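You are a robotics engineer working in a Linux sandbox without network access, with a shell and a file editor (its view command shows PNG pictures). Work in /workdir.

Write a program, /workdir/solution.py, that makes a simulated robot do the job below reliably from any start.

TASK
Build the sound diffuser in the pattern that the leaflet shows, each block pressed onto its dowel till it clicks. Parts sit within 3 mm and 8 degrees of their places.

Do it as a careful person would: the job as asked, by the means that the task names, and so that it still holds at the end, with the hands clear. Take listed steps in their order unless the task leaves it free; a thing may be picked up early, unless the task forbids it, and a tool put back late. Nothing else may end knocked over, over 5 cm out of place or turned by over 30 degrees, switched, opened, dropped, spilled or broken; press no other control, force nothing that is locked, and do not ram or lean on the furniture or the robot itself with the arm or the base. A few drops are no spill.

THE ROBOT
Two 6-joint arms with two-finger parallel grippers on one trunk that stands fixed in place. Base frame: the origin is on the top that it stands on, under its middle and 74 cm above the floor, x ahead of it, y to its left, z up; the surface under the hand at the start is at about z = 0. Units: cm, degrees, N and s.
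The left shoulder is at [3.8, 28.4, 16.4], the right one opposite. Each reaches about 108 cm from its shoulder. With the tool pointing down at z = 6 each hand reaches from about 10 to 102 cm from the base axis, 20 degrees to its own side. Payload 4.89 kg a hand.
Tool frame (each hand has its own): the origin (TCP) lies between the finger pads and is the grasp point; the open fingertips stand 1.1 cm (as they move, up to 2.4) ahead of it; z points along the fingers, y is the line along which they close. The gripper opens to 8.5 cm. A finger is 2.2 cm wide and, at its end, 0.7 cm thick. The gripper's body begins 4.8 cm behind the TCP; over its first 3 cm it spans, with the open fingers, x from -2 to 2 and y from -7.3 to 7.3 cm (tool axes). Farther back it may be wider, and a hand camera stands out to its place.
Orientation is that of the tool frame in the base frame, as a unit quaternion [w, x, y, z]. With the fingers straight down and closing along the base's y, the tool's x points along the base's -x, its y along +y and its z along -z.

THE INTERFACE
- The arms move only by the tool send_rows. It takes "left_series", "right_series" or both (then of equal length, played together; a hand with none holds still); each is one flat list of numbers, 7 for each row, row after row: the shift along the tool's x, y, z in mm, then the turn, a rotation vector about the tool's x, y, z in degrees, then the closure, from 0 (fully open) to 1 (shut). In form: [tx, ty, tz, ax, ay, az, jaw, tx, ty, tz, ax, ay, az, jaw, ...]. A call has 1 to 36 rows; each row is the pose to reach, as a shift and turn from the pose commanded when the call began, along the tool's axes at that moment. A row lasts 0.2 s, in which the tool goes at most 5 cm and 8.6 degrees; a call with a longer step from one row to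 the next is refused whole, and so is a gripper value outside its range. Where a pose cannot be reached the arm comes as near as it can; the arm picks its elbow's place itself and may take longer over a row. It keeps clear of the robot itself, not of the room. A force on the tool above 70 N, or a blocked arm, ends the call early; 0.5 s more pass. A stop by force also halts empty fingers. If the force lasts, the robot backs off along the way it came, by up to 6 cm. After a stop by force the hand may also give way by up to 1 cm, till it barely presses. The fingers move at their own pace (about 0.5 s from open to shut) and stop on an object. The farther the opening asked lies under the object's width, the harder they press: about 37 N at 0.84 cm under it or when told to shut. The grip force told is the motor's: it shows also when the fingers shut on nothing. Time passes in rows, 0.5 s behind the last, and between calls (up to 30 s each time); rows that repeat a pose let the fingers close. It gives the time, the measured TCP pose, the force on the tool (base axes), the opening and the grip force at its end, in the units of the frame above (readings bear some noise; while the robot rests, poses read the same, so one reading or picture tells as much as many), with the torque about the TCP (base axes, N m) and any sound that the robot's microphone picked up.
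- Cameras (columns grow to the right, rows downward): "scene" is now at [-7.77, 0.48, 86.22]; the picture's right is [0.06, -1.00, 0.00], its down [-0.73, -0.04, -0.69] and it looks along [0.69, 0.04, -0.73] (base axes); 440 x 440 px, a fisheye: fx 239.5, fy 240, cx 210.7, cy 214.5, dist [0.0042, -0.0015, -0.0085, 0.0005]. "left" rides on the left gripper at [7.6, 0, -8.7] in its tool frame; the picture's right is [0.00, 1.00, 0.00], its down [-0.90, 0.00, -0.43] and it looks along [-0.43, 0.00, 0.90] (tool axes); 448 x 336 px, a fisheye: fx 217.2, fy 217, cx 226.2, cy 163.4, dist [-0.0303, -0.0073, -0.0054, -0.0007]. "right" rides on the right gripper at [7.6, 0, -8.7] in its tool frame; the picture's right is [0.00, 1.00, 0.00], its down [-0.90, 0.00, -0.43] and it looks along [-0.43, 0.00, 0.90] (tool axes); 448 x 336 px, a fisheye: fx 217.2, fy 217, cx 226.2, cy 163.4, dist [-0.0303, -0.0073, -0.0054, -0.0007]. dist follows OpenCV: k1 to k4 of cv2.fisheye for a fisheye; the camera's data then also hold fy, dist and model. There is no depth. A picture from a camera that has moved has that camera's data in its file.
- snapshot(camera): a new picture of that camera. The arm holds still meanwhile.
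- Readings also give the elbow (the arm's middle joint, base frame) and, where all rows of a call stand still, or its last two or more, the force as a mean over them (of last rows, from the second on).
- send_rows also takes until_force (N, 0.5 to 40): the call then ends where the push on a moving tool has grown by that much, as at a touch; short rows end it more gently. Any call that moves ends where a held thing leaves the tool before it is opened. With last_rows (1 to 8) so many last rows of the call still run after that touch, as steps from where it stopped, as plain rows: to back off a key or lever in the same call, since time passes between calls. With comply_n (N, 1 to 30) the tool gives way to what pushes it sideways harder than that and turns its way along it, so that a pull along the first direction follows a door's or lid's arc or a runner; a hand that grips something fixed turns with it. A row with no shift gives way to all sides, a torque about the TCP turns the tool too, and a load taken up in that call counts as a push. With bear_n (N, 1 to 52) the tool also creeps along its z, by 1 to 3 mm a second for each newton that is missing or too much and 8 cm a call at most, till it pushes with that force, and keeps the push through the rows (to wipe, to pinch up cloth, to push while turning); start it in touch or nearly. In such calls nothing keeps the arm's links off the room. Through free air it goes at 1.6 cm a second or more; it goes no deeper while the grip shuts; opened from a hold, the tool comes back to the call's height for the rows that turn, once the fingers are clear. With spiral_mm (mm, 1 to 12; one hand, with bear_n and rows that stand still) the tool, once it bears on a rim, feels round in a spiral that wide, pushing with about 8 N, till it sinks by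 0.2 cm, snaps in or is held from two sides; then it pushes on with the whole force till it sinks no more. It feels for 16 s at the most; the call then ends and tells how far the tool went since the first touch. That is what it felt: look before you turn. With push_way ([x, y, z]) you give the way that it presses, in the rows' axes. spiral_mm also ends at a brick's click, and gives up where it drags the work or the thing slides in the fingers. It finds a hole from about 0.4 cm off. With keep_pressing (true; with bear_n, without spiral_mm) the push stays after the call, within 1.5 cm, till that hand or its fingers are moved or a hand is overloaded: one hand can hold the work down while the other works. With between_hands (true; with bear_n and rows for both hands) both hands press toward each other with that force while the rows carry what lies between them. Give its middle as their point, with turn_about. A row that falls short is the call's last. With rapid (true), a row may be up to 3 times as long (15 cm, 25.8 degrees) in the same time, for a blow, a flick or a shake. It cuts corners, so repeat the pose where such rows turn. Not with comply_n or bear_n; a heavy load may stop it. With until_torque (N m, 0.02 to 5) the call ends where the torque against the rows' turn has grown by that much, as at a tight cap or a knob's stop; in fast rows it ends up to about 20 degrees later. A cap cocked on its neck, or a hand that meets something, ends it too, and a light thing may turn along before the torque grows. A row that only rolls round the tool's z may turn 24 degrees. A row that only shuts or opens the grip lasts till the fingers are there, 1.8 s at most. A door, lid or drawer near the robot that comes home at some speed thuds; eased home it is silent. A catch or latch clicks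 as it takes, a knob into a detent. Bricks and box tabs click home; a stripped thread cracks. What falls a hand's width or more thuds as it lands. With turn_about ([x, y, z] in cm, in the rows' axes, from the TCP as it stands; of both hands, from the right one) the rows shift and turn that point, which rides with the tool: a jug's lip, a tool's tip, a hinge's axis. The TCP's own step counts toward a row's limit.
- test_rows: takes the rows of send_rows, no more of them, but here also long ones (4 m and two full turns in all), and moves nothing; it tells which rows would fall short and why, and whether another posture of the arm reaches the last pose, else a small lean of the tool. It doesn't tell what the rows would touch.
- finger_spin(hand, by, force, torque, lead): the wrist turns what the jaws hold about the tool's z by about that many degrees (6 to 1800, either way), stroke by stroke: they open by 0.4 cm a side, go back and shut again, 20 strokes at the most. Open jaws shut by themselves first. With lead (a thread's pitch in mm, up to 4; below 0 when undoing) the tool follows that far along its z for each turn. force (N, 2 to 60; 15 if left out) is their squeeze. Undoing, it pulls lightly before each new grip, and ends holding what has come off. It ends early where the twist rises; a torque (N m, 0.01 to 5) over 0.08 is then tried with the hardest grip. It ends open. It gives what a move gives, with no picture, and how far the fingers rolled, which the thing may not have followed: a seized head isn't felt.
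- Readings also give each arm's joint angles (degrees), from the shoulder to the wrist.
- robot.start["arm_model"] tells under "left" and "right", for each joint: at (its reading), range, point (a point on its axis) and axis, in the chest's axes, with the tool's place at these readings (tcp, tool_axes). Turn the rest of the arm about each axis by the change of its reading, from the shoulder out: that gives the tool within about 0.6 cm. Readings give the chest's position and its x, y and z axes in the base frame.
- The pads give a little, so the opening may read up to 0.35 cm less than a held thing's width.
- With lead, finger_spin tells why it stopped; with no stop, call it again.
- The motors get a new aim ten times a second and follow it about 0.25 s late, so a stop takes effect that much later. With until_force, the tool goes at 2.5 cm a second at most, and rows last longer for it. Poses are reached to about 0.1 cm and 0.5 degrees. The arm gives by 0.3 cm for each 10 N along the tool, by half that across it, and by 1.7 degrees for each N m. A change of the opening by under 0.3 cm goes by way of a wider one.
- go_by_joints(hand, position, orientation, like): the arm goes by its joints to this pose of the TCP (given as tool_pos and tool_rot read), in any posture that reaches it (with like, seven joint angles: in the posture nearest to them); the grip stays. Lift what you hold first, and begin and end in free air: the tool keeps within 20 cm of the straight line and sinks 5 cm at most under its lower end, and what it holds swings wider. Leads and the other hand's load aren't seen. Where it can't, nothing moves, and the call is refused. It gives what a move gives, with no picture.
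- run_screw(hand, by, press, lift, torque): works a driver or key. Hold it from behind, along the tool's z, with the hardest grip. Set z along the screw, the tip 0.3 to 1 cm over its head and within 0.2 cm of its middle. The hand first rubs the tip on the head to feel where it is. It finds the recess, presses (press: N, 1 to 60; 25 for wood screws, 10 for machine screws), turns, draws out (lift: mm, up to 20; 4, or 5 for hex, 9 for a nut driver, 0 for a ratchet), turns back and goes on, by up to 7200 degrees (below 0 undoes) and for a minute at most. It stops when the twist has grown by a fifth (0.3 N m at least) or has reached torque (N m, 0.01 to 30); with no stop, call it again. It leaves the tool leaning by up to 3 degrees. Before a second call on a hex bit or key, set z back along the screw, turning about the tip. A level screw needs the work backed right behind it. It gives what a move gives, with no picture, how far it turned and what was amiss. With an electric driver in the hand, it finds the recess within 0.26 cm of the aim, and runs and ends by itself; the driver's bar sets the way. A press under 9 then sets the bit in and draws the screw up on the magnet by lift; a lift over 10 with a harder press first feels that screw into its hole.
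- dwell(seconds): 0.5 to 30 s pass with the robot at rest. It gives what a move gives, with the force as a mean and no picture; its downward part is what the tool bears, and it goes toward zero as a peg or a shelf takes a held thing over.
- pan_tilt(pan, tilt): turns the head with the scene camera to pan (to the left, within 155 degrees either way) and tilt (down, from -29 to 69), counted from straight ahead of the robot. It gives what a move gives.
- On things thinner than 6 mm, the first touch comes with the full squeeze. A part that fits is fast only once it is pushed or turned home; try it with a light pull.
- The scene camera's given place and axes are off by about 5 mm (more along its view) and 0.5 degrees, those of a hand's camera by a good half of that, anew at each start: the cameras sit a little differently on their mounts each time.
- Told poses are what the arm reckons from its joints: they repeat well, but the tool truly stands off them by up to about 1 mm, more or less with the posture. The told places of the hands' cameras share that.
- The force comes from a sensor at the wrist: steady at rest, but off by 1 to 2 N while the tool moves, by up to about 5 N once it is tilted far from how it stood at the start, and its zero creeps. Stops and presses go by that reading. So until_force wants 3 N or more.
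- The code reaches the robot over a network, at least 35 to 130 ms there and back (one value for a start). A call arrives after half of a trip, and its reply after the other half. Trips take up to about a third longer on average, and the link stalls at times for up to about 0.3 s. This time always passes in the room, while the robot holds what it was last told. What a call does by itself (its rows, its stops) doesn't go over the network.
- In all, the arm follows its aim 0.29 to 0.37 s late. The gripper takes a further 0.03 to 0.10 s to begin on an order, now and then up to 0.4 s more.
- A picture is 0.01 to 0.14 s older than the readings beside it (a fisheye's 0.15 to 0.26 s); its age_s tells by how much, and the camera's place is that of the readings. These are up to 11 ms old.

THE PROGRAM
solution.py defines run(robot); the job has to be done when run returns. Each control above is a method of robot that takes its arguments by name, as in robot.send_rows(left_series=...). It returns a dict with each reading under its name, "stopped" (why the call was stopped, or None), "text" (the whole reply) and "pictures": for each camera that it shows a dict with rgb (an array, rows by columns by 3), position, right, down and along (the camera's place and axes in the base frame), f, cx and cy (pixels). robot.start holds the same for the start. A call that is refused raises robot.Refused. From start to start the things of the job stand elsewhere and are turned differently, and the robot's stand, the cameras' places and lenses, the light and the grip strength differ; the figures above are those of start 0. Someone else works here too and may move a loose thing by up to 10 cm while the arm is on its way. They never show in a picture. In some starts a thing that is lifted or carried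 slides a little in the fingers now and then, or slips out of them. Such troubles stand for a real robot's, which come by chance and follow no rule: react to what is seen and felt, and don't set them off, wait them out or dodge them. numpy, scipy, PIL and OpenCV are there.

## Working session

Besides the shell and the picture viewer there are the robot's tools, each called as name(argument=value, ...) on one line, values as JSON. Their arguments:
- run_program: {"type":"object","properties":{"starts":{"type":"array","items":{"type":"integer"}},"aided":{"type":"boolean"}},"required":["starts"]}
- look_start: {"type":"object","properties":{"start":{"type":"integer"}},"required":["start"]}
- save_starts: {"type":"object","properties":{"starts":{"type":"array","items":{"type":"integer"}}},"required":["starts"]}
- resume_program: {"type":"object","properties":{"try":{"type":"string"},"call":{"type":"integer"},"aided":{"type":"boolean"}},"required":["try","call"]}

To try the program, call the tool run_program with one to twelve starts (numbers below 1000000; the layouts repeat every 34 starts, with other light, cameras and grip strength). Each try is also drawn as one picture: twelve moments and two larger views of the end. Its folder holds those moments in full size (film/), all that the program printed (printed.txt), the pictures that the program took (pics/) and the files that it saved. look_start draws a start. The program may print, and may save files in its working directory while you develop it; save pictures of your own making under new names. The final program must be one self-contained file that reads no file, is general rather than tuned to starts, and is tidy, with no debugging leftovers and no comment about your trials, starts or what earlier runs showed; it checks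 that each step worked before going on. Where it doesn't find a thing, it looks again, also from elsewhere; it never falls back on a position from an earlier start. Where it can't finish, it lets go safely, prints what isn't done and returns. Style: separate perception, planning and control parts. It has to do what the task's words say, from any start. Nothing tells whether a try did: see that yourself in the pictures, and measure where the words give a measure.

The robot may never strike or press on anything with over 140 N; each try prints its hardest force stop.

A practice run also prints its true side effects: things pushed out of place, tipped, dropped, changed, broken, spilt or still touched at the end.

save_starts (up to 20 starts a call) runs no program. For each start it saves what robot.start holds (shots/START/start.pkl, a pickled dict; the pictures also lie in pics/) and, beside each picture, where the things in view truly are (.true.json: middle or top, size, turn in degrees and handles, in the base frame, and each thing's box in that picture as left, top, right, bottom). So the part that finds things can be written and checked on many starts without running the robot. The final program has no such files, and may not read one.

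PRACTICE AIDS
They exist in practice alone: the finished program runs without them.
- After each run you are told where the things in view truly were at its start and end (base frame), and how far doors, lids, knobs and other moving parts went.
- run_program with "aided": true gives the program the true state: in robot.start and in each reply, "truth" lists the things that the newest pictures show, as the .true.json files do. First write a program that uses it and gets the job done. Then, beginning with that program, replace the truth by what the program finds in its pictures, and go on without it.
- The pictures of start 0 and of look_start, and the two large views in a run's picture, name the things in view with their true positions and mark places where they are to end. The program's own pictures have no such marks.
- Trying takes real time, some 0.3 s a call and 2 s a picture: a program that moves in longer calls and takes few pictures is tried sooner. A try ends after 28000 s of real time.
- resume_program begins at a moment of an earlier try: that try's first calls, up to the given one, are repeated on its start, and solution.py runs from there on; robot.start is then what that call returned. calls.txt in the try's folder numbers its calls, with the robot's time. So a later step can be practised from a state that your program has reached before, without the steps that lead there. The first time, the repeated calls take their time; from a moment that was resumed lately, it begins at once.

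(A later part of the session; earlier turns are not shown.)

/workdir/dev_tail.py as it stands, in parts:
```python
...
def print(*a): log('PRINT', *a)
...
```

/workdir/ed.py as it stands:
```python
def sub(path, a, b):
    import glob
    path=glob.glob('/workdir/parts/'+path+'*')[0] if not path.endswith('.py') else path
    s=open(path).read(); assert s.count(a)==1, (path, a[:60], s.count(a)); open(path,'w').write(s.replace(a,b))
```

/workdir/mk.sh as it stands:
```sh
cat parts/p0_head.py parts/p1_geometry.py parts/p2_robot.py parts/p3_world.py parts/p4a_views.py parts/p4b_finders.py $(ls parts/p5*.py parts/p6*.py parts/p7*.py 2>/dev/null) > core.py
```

View /workdir/v/a.png

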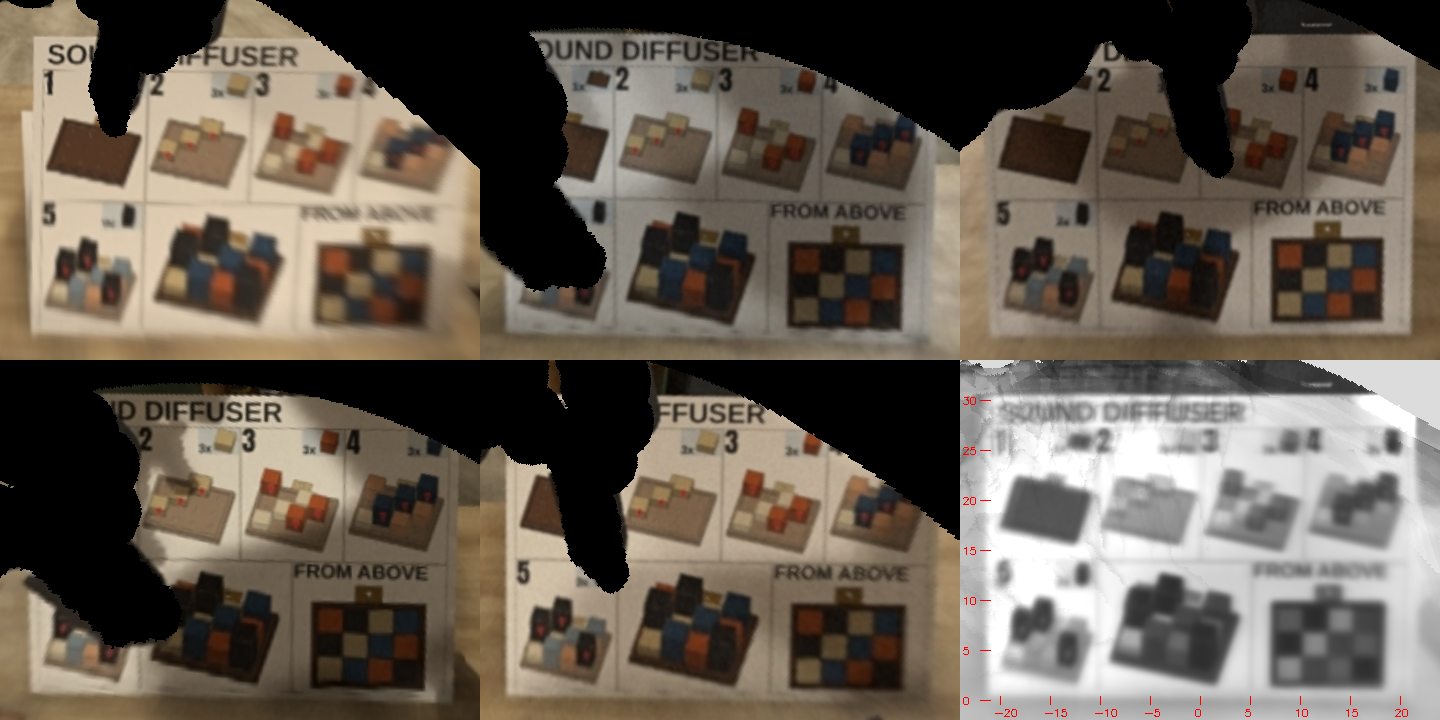

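```bash
cd /workdir; sed -i "s/x\['middle'\]/x['centre']/; s/x\['turn_deg' if 'turn_deg' in x else 'turn'\]/x['yaw']/" t64.py; timeout 570 python3 t64.py 2>&1 | tail -22
```

```text
{'name': 'diffuser leaflet', 'centre': [62.5, -10.6, 13.3], 'size': [42.0, 19.3, 26.5], 'yaw': -91.0, 'tilt': 0, 'foot_top_z': [0.0, 26.5], 'box': [-1, 93, 280, 300]}
92 mean [ 0.327  0.159 -1.644 -0.121  0.228  3.75   1.901] 
sd [0.024 0.018 0.22  0.214 0.835 1.442 0.104] 
min [ 0.272  0.12  -2.245 -0.744 -2.     0.     1.675] 
max [ 0.376  0.207 -1.035  0.5    2.     8.     2.252]
045_start705 [ 0.295  0.2   -1.365 -0.08   2.     3.     1.874]
034_start151 [ 0.323  0.201 -1.633  0.1    0.     3.     1.995]
035_start154 [ 0.332  0.207 -1.433 -0.1   -1.     1.     1.857]
033_start136 [ 0.302  0.172 -1.753 -0.123  1.     5.     1.882]
039_start607 [ 0.274  0.142 -1.735 -0.056  0.     5.     1.846]
045_start140 [ 0.308  0.176 -1.035 -0.256  1.     6.     1.86 ]
036_start143 [ 0.312  0.176 -1.338 -0.089  0.     4.     1.864]
042_start618 [ 0.331  0.196 -1.438 -0.189  1.     4.     1.959]
045_start126 [ 0.318  0.15  -2.035 -0.744  0.     3.     2.015]
042_start613 [ 0.343  0.162 -2.235 -0.444  0.     2.     1.754]
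034_start150 [ 0.375  0.178 -1.533  0.5    1.     3.     1.945]
045_start140 [ 0.308  0.176 -1.035 -0.256  1.     6.     1.86 ]
045_start613 [ 0.347  0.164 -2.233 -0.3    1.     3.     1.98 ]
```

```bash
cd /workdir; python3 - <<'E'
from ed import sub
sub('p4b', 'if likeliest_sheet is None and scores.max() > 0.2:', 'if likeliest_sheet is None and scores.max() > 0.24:')
E
sh mk.sh; ls runs/045_start296/film; head -5 runs/045_start432/calls.txt; python3 - <<'E'
import cv2, glob, numpy as np
fs = sorted(glob.glob('/workdir/runs/045_start296/pics/*.png'))[-4:]
ims=[cv2.imread(f) for f in fs]; print(fs)
cv2.imwrite('/workdir/v/a.png', np.hstack(ims))
E
```

```text
00_0s.png
01_36s.png
02_64s.png
03_122s.png
04_177s.png
05_222s.png
06_307s.png
07_379s.png
08_526s.png
09_723s.png
10_802s.png
11_902s.png
1 1.3 s send_rows
2 3.0 s send_rows
3 5.1 s send_rows
4 5.2 s snapshot
5 6.9 s send_rows
['/workdir/runs/045_start296/pics/496_right.png', '/workdir/runs/045_start296/pics/498_right.png', '/workdir/runs/045_start296/pics/504_right.png', '/workdir/runs/045_start296/pics/507_right.png']
```

View /workdir/runs/045_start296/film.png

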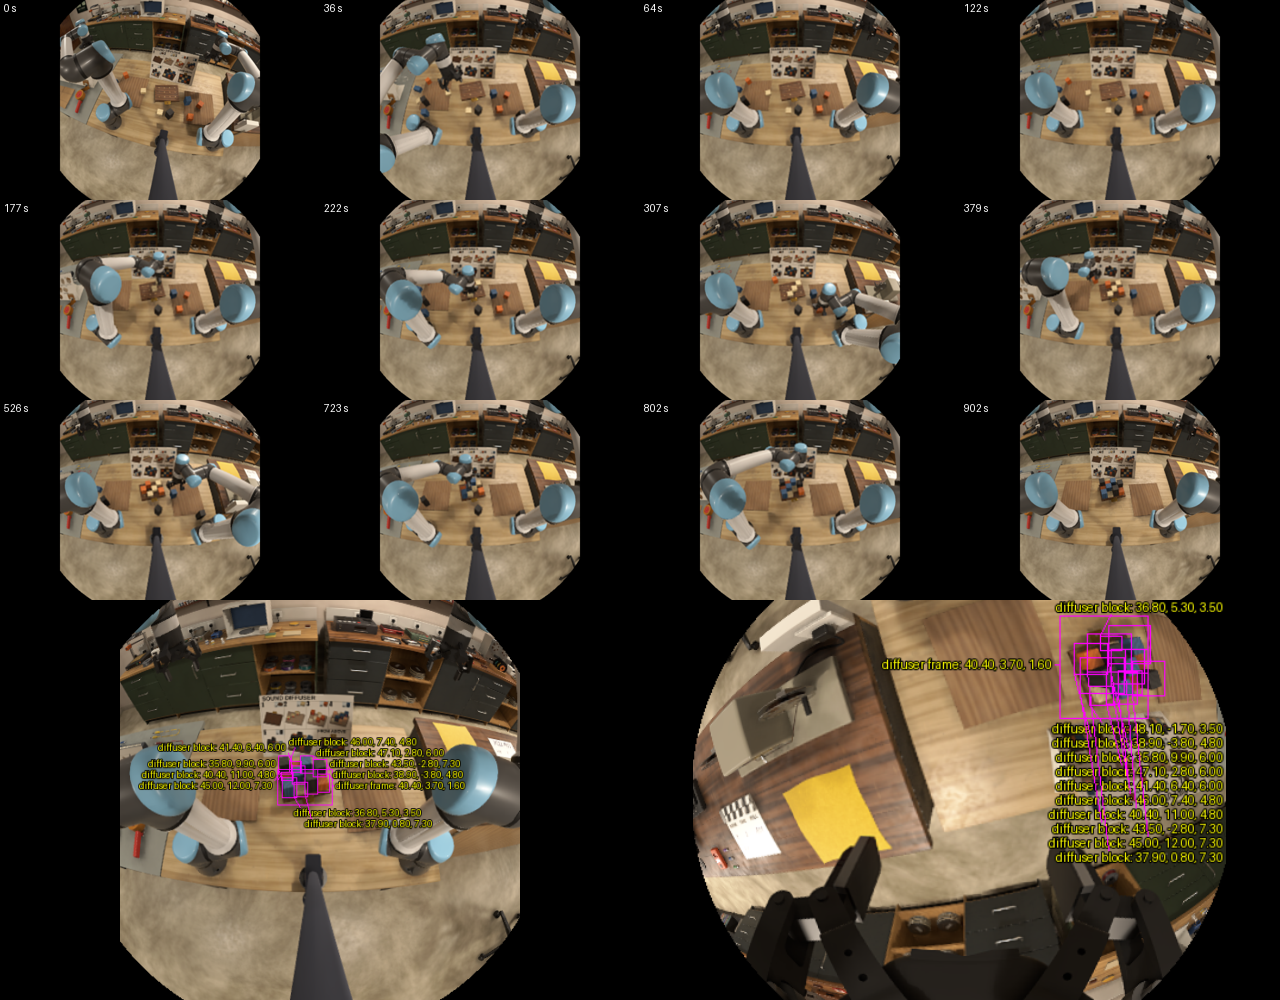

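View /workdir/v/a.png

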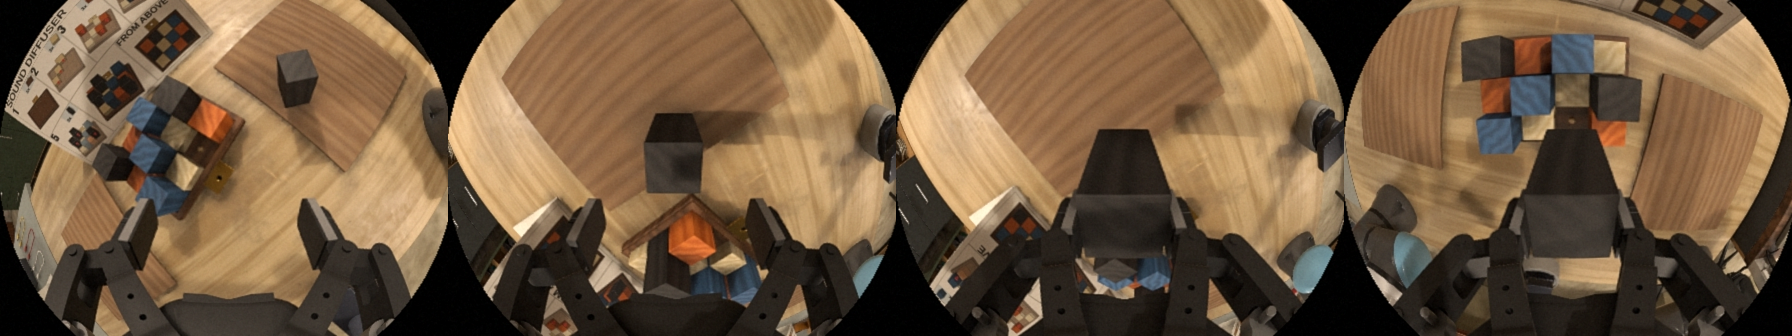

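```bash
cd /workdir; sed -n 1,112p parts/p4b_finders.py
```

```text
# ======================================================================================
# Perception: finding the things
# ======================================================================================
FLAT = (30, 30, 1e-3, 1e-3, 1e-3, 30)  # freedom of a thing that stands flat on the desk
LOOSE = (3, 3, 2, 25, 25, 25)
MOUNT_SPREAD = np.array([0.3, 0.3, 0.5, 0.005, 0.005, 0.005])  # how far a hand camera may sit off its told place


def plane(xs, ys, z):
    return grid(xs, ys, [z]).reshape(len(xs), len(ys), 3)


def frame_parts(world):
    parts = [(Outline.of_box(Box(pose(p=(0, 0, RIM_TOP / 2)), FRAME_SIZE), 1.2, top_only=True), None)]
    for colour in COLOURS:
        boxes = [Box(seat(cell, c), block_size(c)) for cell, c in world.placed.items() if c == colour]
        if boxes:
            parts.append((join([Outline.of_box(box, 0.7, top_only=True) for box in boxes]), colour))
    free = [Outline.of_dowel(cell) for cell in CELLS if cell not in world.placed]
    return parts + ([(join(free), "dowel")] if free else [])


def join(outlines):
    return Outline(*(np.concatenate([getattr(o, name) for o in outlines]) for name in ("points", "first", "second")))


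class Shrunk(Box):
    """A box that doesn't hide its own edges."""

    def hides(self, eye, points, grow=0.0):
        return super().hides(eye, points + 0.35 * unit(eye - points), -0.03)


def fit_frame(views, world, T, reaches, others=()):
    def screens(frame):
        return [Shrunk(box.T, 2 * box.half) for box in world.placed_boxes(frame)] + world.loose + list(others)

    return fit_pose(views, frame_parts(world), T, FLAT, reaches, screens)


def calibrate_lenses(views, world):
    """Finds how the cameras sit from pictures of the bare frame; gives the frame's pose, or None if they disagree."""
    marks = np.concatenate([[(*PITCH * cell_offset(cell), DOWEL_EDGE) for cell in CELLS],
                            CORNERS[1::2] * FRAME_SIZE * (0.5, 0.5, 1)])
    sightings = []
    for view in views:
        if view.sees(apply(world.frame, marks)).mean() > 0.7:
            fit = max((fit_pose([view], frame_parts(world), world.frame @ pose(p=start), (3, 3, 1.5, 1.5, 1.5, 10),
                                (0.6, 0.45, 0.3, 0.2, 0.15)) for start in (0 * X, *0.6 * compass(6))), key=lambda fit: fit.support)
            seen = marks[view.sees(apply(fit.T, marks))]
            if fit.support > 0.6:
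                sightings.append((view, seen, view.project(apply(fit.T, seen))))
    lenses = list(dict.fromkeys(view.lens for view in views))
    if any(sum(view.lens is lens for view, _, _ in sightings) < 2 for lens in lenses):
        return None

    def misfits(unknowns):
        for lens, error in zip(lenses, unknowns[3:].reshape(-1, 6)):
            lens.error = error * MOUNT_SPREAD
        frame = world.frame @ flat_pose(*unknowns[:3])
        pixels = [(view.project(apply(frame, seen)) - found).ravel() for view, seen, found in sightings]
        return np.concatenate([np.concatenate(pixels) / 0.7, unknowns[3:]])

    best = least_squares(misfits, np.zeros(3 + 6 * len(lenses)), loss="soft_l1").x
    if np.sqrt(np.mean(misfits(best) ** 2)) < 1.5:
        return world.frame @ flat_pose(*best[:3])
    misfits(0 * best)
    return None


def track_frame(view, world, others=()):
    """The frame's pose from one picture, or None where it isn't about where it was."""
    fit = fit_frame([view], world, world.frame, (0.6, 0.45, 0.3, 0.2, 0.15), others)
    rivals = [fit_frame([view], world, fit.T @ pose(p=PITCH * way), (0.15,), others).support for way in compass(4)]
    return fit.T if fit.count > 40 and fit.support > max(0.5, *rivals) and gap(fit.T, world.frame)[0] < 1.5 else None


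def search_frame(views, world, xs=(5, 62), ys=(-42, 42)):
    """Finds the frame by its dowels and the blocks that already sit on it."""
    step = 0.3
    xs, ys = np.arange(xs[0] - 10, xs[1] + 10, step), np.arange(ys[0] - 10, ys[1] + 10, step)
    maps = {None: ndimage.gaussian_filter(ndimage.maximum_filter(
        agreement(views, "dowel", plane(xs, ys, DOWEL_EDGE))[0], 2), 0.7)}
    maps[None] -= ndimage.uniform_filter(maps[None], 9)
    for colour in set(world.placed.values()):
        top = agreement(views, colour, plane(xs, ys, PLATE_TOP + HEIGHTS[colour]))[0]
        maps[colour] = ndimage.uniform_filter(top, 15) - 0.5 * ndimage.uniform_filter(top, 25)
    border, found = int(10 / step), []
    for yaw in np.arange(0, 360 if world.placed else 180, 2.0):
        score = 0
        for cell in CELLS:
            i, j = border + np.round(turn(Z, yaw)[:2, :2] @ cell_offset(cell) * PITCH / step).astype(int)
            score = score + maps[world.placed.get(cell)][i:i + len(xs) - 2 * border, j:j + len(ys) - 2 * border]
        i, j = np.unravel_index(score.argmax(), score.shape)
        found.append((score[i, j], xs[border + i], ys[border + j], yaw))
    best = max(found)
    reverse = [max(trial for trial in found if 90 < abs(trial[3] - best[3]) < 270)] if world.placed else []
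    poses = [flat_pose(*trial[1:]) for trial in (best, *reverse)]
    fit = max((fit_frame(best_views(views, T[:3, 3] + 3 * Z, [], 8), world, T, (0.6, 0.5, 0.4, 0.3)) for T in poses),
              key=lambda fit: fit.support)
    if not world.placed and hanger_lead(views, fit.T, world.loose) < 0:
        fit.T = fit.T @ flat_pose(0, 0, 180)
    return fit


def hanger_lead(views, frame, screens):
    """By how much more the frame's +y side shows the brass hanger than its other side."""
    spots = apply(HANGER.T, grid([-1.7, -1, 1, 1.7], [-0.7, 0, 0.7], [0.5]))
    sides = [agreement(views, "brass", apply(frame @ flat_pose(0, 0, yaw), spots), screens)[0].mean() for yaw in (0, 180)]
    return sides[0] - sides[1]
```

```bash
cd /workdir; sed -n '/^def locate_block/,$p' parts/p4b_finders.py
```

```text
def locate_block(views, colour, point, screens, supports):
    """The best pose for a block of this colour round a point."""
    turns = resting_turns(colour)
    rise = np.abs(turns[:, 2]) @ (np.array(block_size(colour)) / 2)
    floor = max(0.0, point[2] - 3.6)
    poses = np.tile(np.eye(4), (len(turns), 1, 1))
    poses[:, :3, :3], poses[:, :2, 3], poses[:, 2, 3] = turns, point[:2], rise + floor + 0.4
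    for step, keep in ((1.3, 40), (0.6, 14), (0.3, 6)):
        moves = np.concatenate([grid([-step, 0, step], [-step, 0, step], [0]), grid([0], [0], [-0.5, 0.6])])
        trials = np.repeat(poses[:, None], len(moves), 1)
        trials[..., :3, 3] += moves
        scores = silhouette_score(views[:5], colour, trials.reshape(-1, 4, 4), screens).reshape(len(poses), -1)
        order = np.argsort(-scores.max(1))[:keep]
        poses = trials[order, scores.argmax(1)[order]]
        if scores.max() < 0.12:
            return Fit(poses[0], 0.0, 0)
    if colour == "cream":
        upright = [flat_pose(*xy, yaw, floor + 2) for xy in (poses[0, :2, 3], point[:2]) for yaw in (0, 30, 60)]
        poses = np.concatenate([poses[:4], upright])
    fit = likeliest([fit_block(views, colour, T, screens) for T in poses], colour, supports)
    return refit_block(views, colour, fit.T, screens, supports) if fit.support > 0.2 else fit


def could_rest(block, world, screens):
    """Whether a block may truly be there: on the desk or on something, and inside nothing."""
    things = screens + world.frame_boxes() + world.leaflet_boxes()[1:]
    core, lowest = apply(block.T, 0.5 * CORNERS * block.half), block.corners()[:, 2].min()
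    outline = apply(block.T, block_outline(block.colour, 1.1).points)
    borne = lowest < BOARD_SIZE[2] + 0.9 or any(box.distance(outline).min() < 0.7 for box in things)
    return (borne and lowest > -0.9 and world.on_desk(block.centre, -0.5)
            and all(box.distance(core).min() > 0 for box in things))


def colour_peaks(views, world, colour, region):
    """Places where the views agree on a block's colour, best first."""
    xs, ys = (np.arange(*span, 0.75) for span in region)
    layers = [(xs, ys, 3.5)]
    if world.frame is not None:
        over_frame = [axis[np.abs(axis - middle) < 15] for axis, middle in zip((xs, ys), world.frame[:2, 3])]
        tallest = max((HEIGHTS[placed] for placed in world.placed.values()), default=1.2)
        layers += [(*over_frame, z) for z in np.arange(6, tallest + 6, 2.5) if min(map(len, over_frame))]
    peaks = []
    for layer in layers:
        points = plane(*layer)
        filled = agreement(views, colour, points, world.leaflet_boxes()[:1])[0]
        score = ndimage.uniform_filter(filled, 4) - (0.7 * ndimage.uniform_filter(filled, 14) if colour == "cream" else 0)
        score = ndimage.gaussian_filter(score, 1.2) * world.on_desk(points, 0.5)
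        for box in world.screens() + world.leaflet_boxes()[1:]:
            score[box.distance(points) < 0.8] = 0
        high = (score == ndimage.maximum_filter(score, 5)) & (score > (0.1 if colour == "cream" else 0.3))
        peaks += [(value - 0.01 * point[2], *point) for value, point in zip(score[high], points[high])]
    return [np.array(peak[1:]) for peak in sorted(peaks, reverse=True)]


def search_blocks(views, world, colour, fixtures, region=((3, 80), (-76, 76))):
    """Blocks of one colour besides those that the world knows, best first; fixtures are the robot's fixed spheres."""
    def clear_of_robot(point):
        return (np.linalg.norm(fixtures[:, :3] - point, axis=1) > fixtures[:, 3] + 1.5).all()

    found = []
    for point in list(filter(clear_of_robot, colour_peaks(views, world, colour, region)))[:9]:
        screens = world.screens() + found
        near = best_views(views, point, screens, 7)
        if near and all(block.distance(point) > 0.8 for block in found):
            supports = screens + world.boards + world.frame_boxes()
            fit = locate_block(near, colour, point, screens, supports)
            block = Block(colour, fit.T, fit.support * steadiness(colour, fit.T, supports) * min(1, 0.4 + 0.3 * len(near)), near)
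            if fit.support > 0.42 and clear_of_robot(block.centre) and could_rest(block, world, screens):
                block.T = settled(block, world)
                if block.T[2, 2] < 0:
                    block.turn_ends()
                found.append(block)
    return sorted(found, key=lambda block: -block.support)


def shows_edges(view, block, screens):
    """Whether a picture shows a block's edges at its place, whatever the shade does to its colour."""
    fit = fit_pose([view], [(block_outline(block.colour, 0.7), block.colour)], block.T, LOOSE, (0.5, 0.3, 0.25), screens)
    return fit.count >= 24 and fit.support > 0.8 and gap(fit.T, block.T)[0] < 0.5


def seems_gone(view, block, screens):
    """Whether a picture shows the block's place well, but not the block."""
    fill, seen = block_fill([view], block.colour, block.T, screens)
    if seen < 0.7 or np.linalg.norm(view.eye - block.centre) > 36 or angle_between(view.eye - block.centre, Z) > 50:
        return False
    fit = fit_block([view], block.colour, block.T, screens, (0.7, 0.5, 0.3))
    misfit = fit.count >= 16 and (fit.support < 0.3 or gap(fit.T, block.T)[0] > 1.3)
    return (fill < 0.2 or misfit) and not shows_edges(view, block, screens)


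def hole_contrast(view, block, end, screens):
    """By how much the middle of an end face (+1 or -1) is darker than the ring round it; None if not seen well."""
    face = block.T @ pose(p=(0, 0, end * block.half[2]))
    ring = compass(12)
    middles = grid(np.arange(-0.3, 0.31, 0.1), np.arange(-0.3, 0.31, 0.1), [0])[:, None]
    to_eye = view.eye - face[:3, 3]
    if (angle_between(to_eye, end * face[:3, 2]) > 58 or np.linalg.norm(to_eye) > 27
            or not view.sees(apply(face, ring), screens).all()):
        return None
    light = np.log(view.smooth.mean(-1) + 4)
    inner, outer = (view.sample(light, apply(face, middles + radius * ring)) for radius in (0.22, 0.85))
    return float((np.percentile(outer, 20, axis=1) - inner.mean(1)).max())


def fit_held(view, colour, T):
    """Fits the block in the fingers, where it can only slide along the pads or swing about the line between them."""
    def fit_from(start, swing, reaches):
        return fit_pose([view], [(block_outline(colour, 0.35), colour)], start, (0.6, 0.06, 0.6, 0.6, swing, 0.6), reaches)

    best = fit_from(T, 0.6, (0.35, 0.25, 0.15, 0.1))
    for swing, pitches, lead in ((0.6, [0], 0.02), (6, [-14, 0, 14], 0.1)):
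        if best.support < 0.8:
            fits = [fit_from(T @ pose(turn(Y, pitch), (x, 0, z)), swing, (0.8, 0.6, 0.4, 0.25, 0.15, 0.1))
                    for x, z, pitch in grid([-0.7, 0, 0.7], [-1.2, -0.4, 0.4], pitches)]
            rivals = [fit for fit in fits if fit.support > best.support + lead and fit.count > 0.7 * best.count
                      and gap(fit.T, T)[0] < 2.2]
            best = max(rivals, key=lambda fit: fit.support, default=best)
    return best
```

```bash
cd /workdir; ls; cat mk.sh; sh mk.sh; diff core.py solution.py | head -150; wc -l core.py
```

```text
__pycache__
a0.txt
a1.txt
an1.py
an2.py
b0.txt
b1.txt
bind.py
c182.pkl
core.py
cream.npz
desk0.pkl
desk1.pkl
dev.sh
dev_motion.py
dev_tail.py
dl.pkl
dv.py
e1.py
e2.py
e3.py
e30.py
e31.py
e32.py
e4.py
e5.py
e6.py
e7.py
ed.py
exp1.py
exp2.py
f2a.pkl
fuzz.py
fuzz2.py
fz.pkl
fz1.py
fz8.txt
head.py
hues.pkl
lab.pkl
lab.py
lg
mk.sh
o1.txt
o2.txt
off.py
parts
parts_039
parts_042
parts_043
parts_bak1
pics
rp.py
runs
s609.pkl
scan.py
selfc.py
sheetM.npy
shots
sm
sol_dev_backup.py
solution.py
start0
t1.py
t10.py
t11.py
t12.py
t13.py
t14.py
t15.py
t16.py
t17.py
t18.py
t19.py
t2.py
t20.py
t21.py
t22.py
t23.py
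t24.py
t25.py
t26.py
t27.py
t28.py
t29.py
t3.py
t30.py
t31.py
t32.py
t33.py
t34.py
t35.py
t36.py
t37.py
t38.py
t39.py
t4.py
t40.py
t41.py
t5.py
t50.py
t51.py
t52.py
t53.py
t54.py
t55.py
t56.py
t57.py
t58.py
t59.py
t6.py
t60.py
t61.py
t62.py
t63.py
t64.py
t7.py
t8.py
t9.py
tl
tools.py
tri.py
v
variants.py
why.py
cat parts/p0_head.py parts/p1_geometry.py parts/p2_robot.py parts/p3_world.py parts/p4a_views.py parts/p4b_finders.py $(ls parts/p5*.py parts/p6*.py parts/p7*.py 2>/dev/null) > core.py
327d326
< PRINTS = ((-15.2, 19.0, 4.6, 3.4), (-2.3, 6.8, 6.5, 5.3), (*CHART_AT, 5.7, 4.4))  # middle and half size of its darkest pictures
452c451
<     "ink": lambda u, v, l: np.clip(0.1 - l / 2.5, 0, 1),
---
>     "paper": lambda u, v, l: soft(u + v - 0.12, 0.03) * soft(0.45 - v, 0.03) * soft(l + 0.65, 0.12),
865,869c864,869
<     """Finds the leaflet by its large dark pictures, each with bare paper round it. A legible chart settles it."""
<     middles, halves = (np.pad(part, ((0, 0), (0, 1)))[:, None] for part in np.split(np.array(PRINTS), 2, axis=1))
<     spread = grid(np.linspace(-1, 1, 4), np.linspace(-1, 1, 4), [0])
<     ring = spread[np.abs(spread).max(1) == 1]
<     points = middles + np.concatenate([0.7 * halves * spread, (halves + 0.8) * ring], 1)
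---
>     """Finds the leaflet: white within its margins, dark at the chart, and no paper round it. A legible chart settles it."""
>     width, length = SHEET_SIZE
>     side, rising = width / 2, np.linspace(1, length - 1, 8)
>     white = np.concatenate([grid([-side + 0.8, side - 0.8], rising, [0]), grid(np.linspace(-19, 19, 9), [0.7, 13.6], [0])])
>     dark = np.concatenate([grid([-side - 1.2, side + 1.2], rising[:4], [0]), grid(np.linspace(-19, 19, 9), [-1.2], [0]),
>                            grid(CHART_AT[0] + np.array([-4, 0, 4]), CHART_AT[1] + np.array([-3, 0, 3]), [0])])
874,876c874,876
<         turned = np.array([apply(sheet_pose(0, 0, yaw), points) for yaw in yaws])[which]
<         ink = agreement(views, "ink", turned + (trials * (1, 1, 0))[:, None, None], doubt=0.05)[0]
<         return trials, ink[..., :len(spread)].mean((1, 2)) - ink[..., len(spread):].mean((1, 2))
---
>         turned = np.array([sheet_pose(0, 0, yaw)[:3, :3].T for yaw in yaws])[which]
>         paper = agreement(views, "paper", np.concatenate([white, dark]) @ turned + (trials * (1, 1, 0))[:, None])[0]
>         return trials, paper[:, :len(white)].mean(1) - paper[:, len(white):].mean(1)
886c886
<         if likeliest_sheet is None and scores.max() > 0.24:
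---
>         if likeliest_sheet is None and scores.max() > 0.33:
2468 core.py
```

```bash
cd /workdir; cp -r parts parts_046; cp core.py solution.py; python3 -m py_compile solution.py && echo ok; sed -n 855,895p solution.py; grep -n '"paper"' solution.py
```

```text
ok
    spots = apply(HANGER.T, grid([-1.7, -1, 1, 1.7], [-0.7, 0, 0.7], [0.5]))
    sides = [agreement(views, "brass", apply(frame @ flat_pose(0, 0, yaw), spots), screens)[0].mean() for yaw in (0, 180)]
    return sides[0] - sides[1]


def sheet_pose(x, y, yaw):
    return flat_pose(x, y, yaw - 90) @ pose(turn(X, SHEET_SLOPE))


def search_sheet(views):
    """Finds the leaflet by its large dark pictures, each with bare paper round it. A legible chart settles it."""
    middles, halves = (np.pad(part, ((0, 0), (0, 1)))[:, None] for part in np.split(np.array(PRINTS), 2, axis=1))
    spread = grid(np.linspace(-1, 1, 4), np.linspace(-1, 1, 4), [0])
    ring = spread[np.abs(spread).max(1) == 1]
    points = middles + np.concatenate([0.7 * halves * spread, (halves + 0.8) * ring], 1)

    def scan(middle, steps, counts):
        trials = middle + grid(*[step * np.arange(-n, n + 1) for step, n in zip(steps, counts)])
        yaws, which = np.unique(trials[:, 2], return_inverse=True)
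        turned = np.array([apply(sheet_pose(0, 0, yaw), points) for yaw in yaws])[which]
        ink = agreement(views, "ink", turned + (trials * (1, 1, 0))[:, None, None], doubt=0.05)[0]
        return trials, ink[..., :len(spread)].mean((1, 2)) - ink[..., len(spread):].mean((1, 2))

    (places, merits), likeliest_sheet = scan((55, 0, 0), (1.5, 1.5, 5), (10, 26, 3)), None
    for _ in range(3):
        place = places[merits.argmax()]
        merits[np.abs(places[:, 1] - place[1]) < 8] = -1
        trials, scores = scan(place, (0.4, 0.4, 1), (4, 4, 4))
        sheet = sheet_pose(*trials[scores.argmax()])
        if any(read_chart(view, sheet, []) for view in views):
            return sheet
        if likeliest_sheet is None and scores.max() > 0.24:
            likeliest_sheet = sheet
    return likeliest_sheet


def read_chart(view, sheet, screens):
    """The pattern from the leaflet's view from above, or None where this picture leaves a doubt."""
    middles = np.array([(*CHART_PITCH * cell_offset(cell), 0) for cell in CELLS])
    half = CHART_PITCH * np.array([2, 1.5]) + 0.6
    border = np.concatenate([grid(np.linspace(-0.9, 0.9, 8) * half[0], [-half[1], half[1]], [0]),
```

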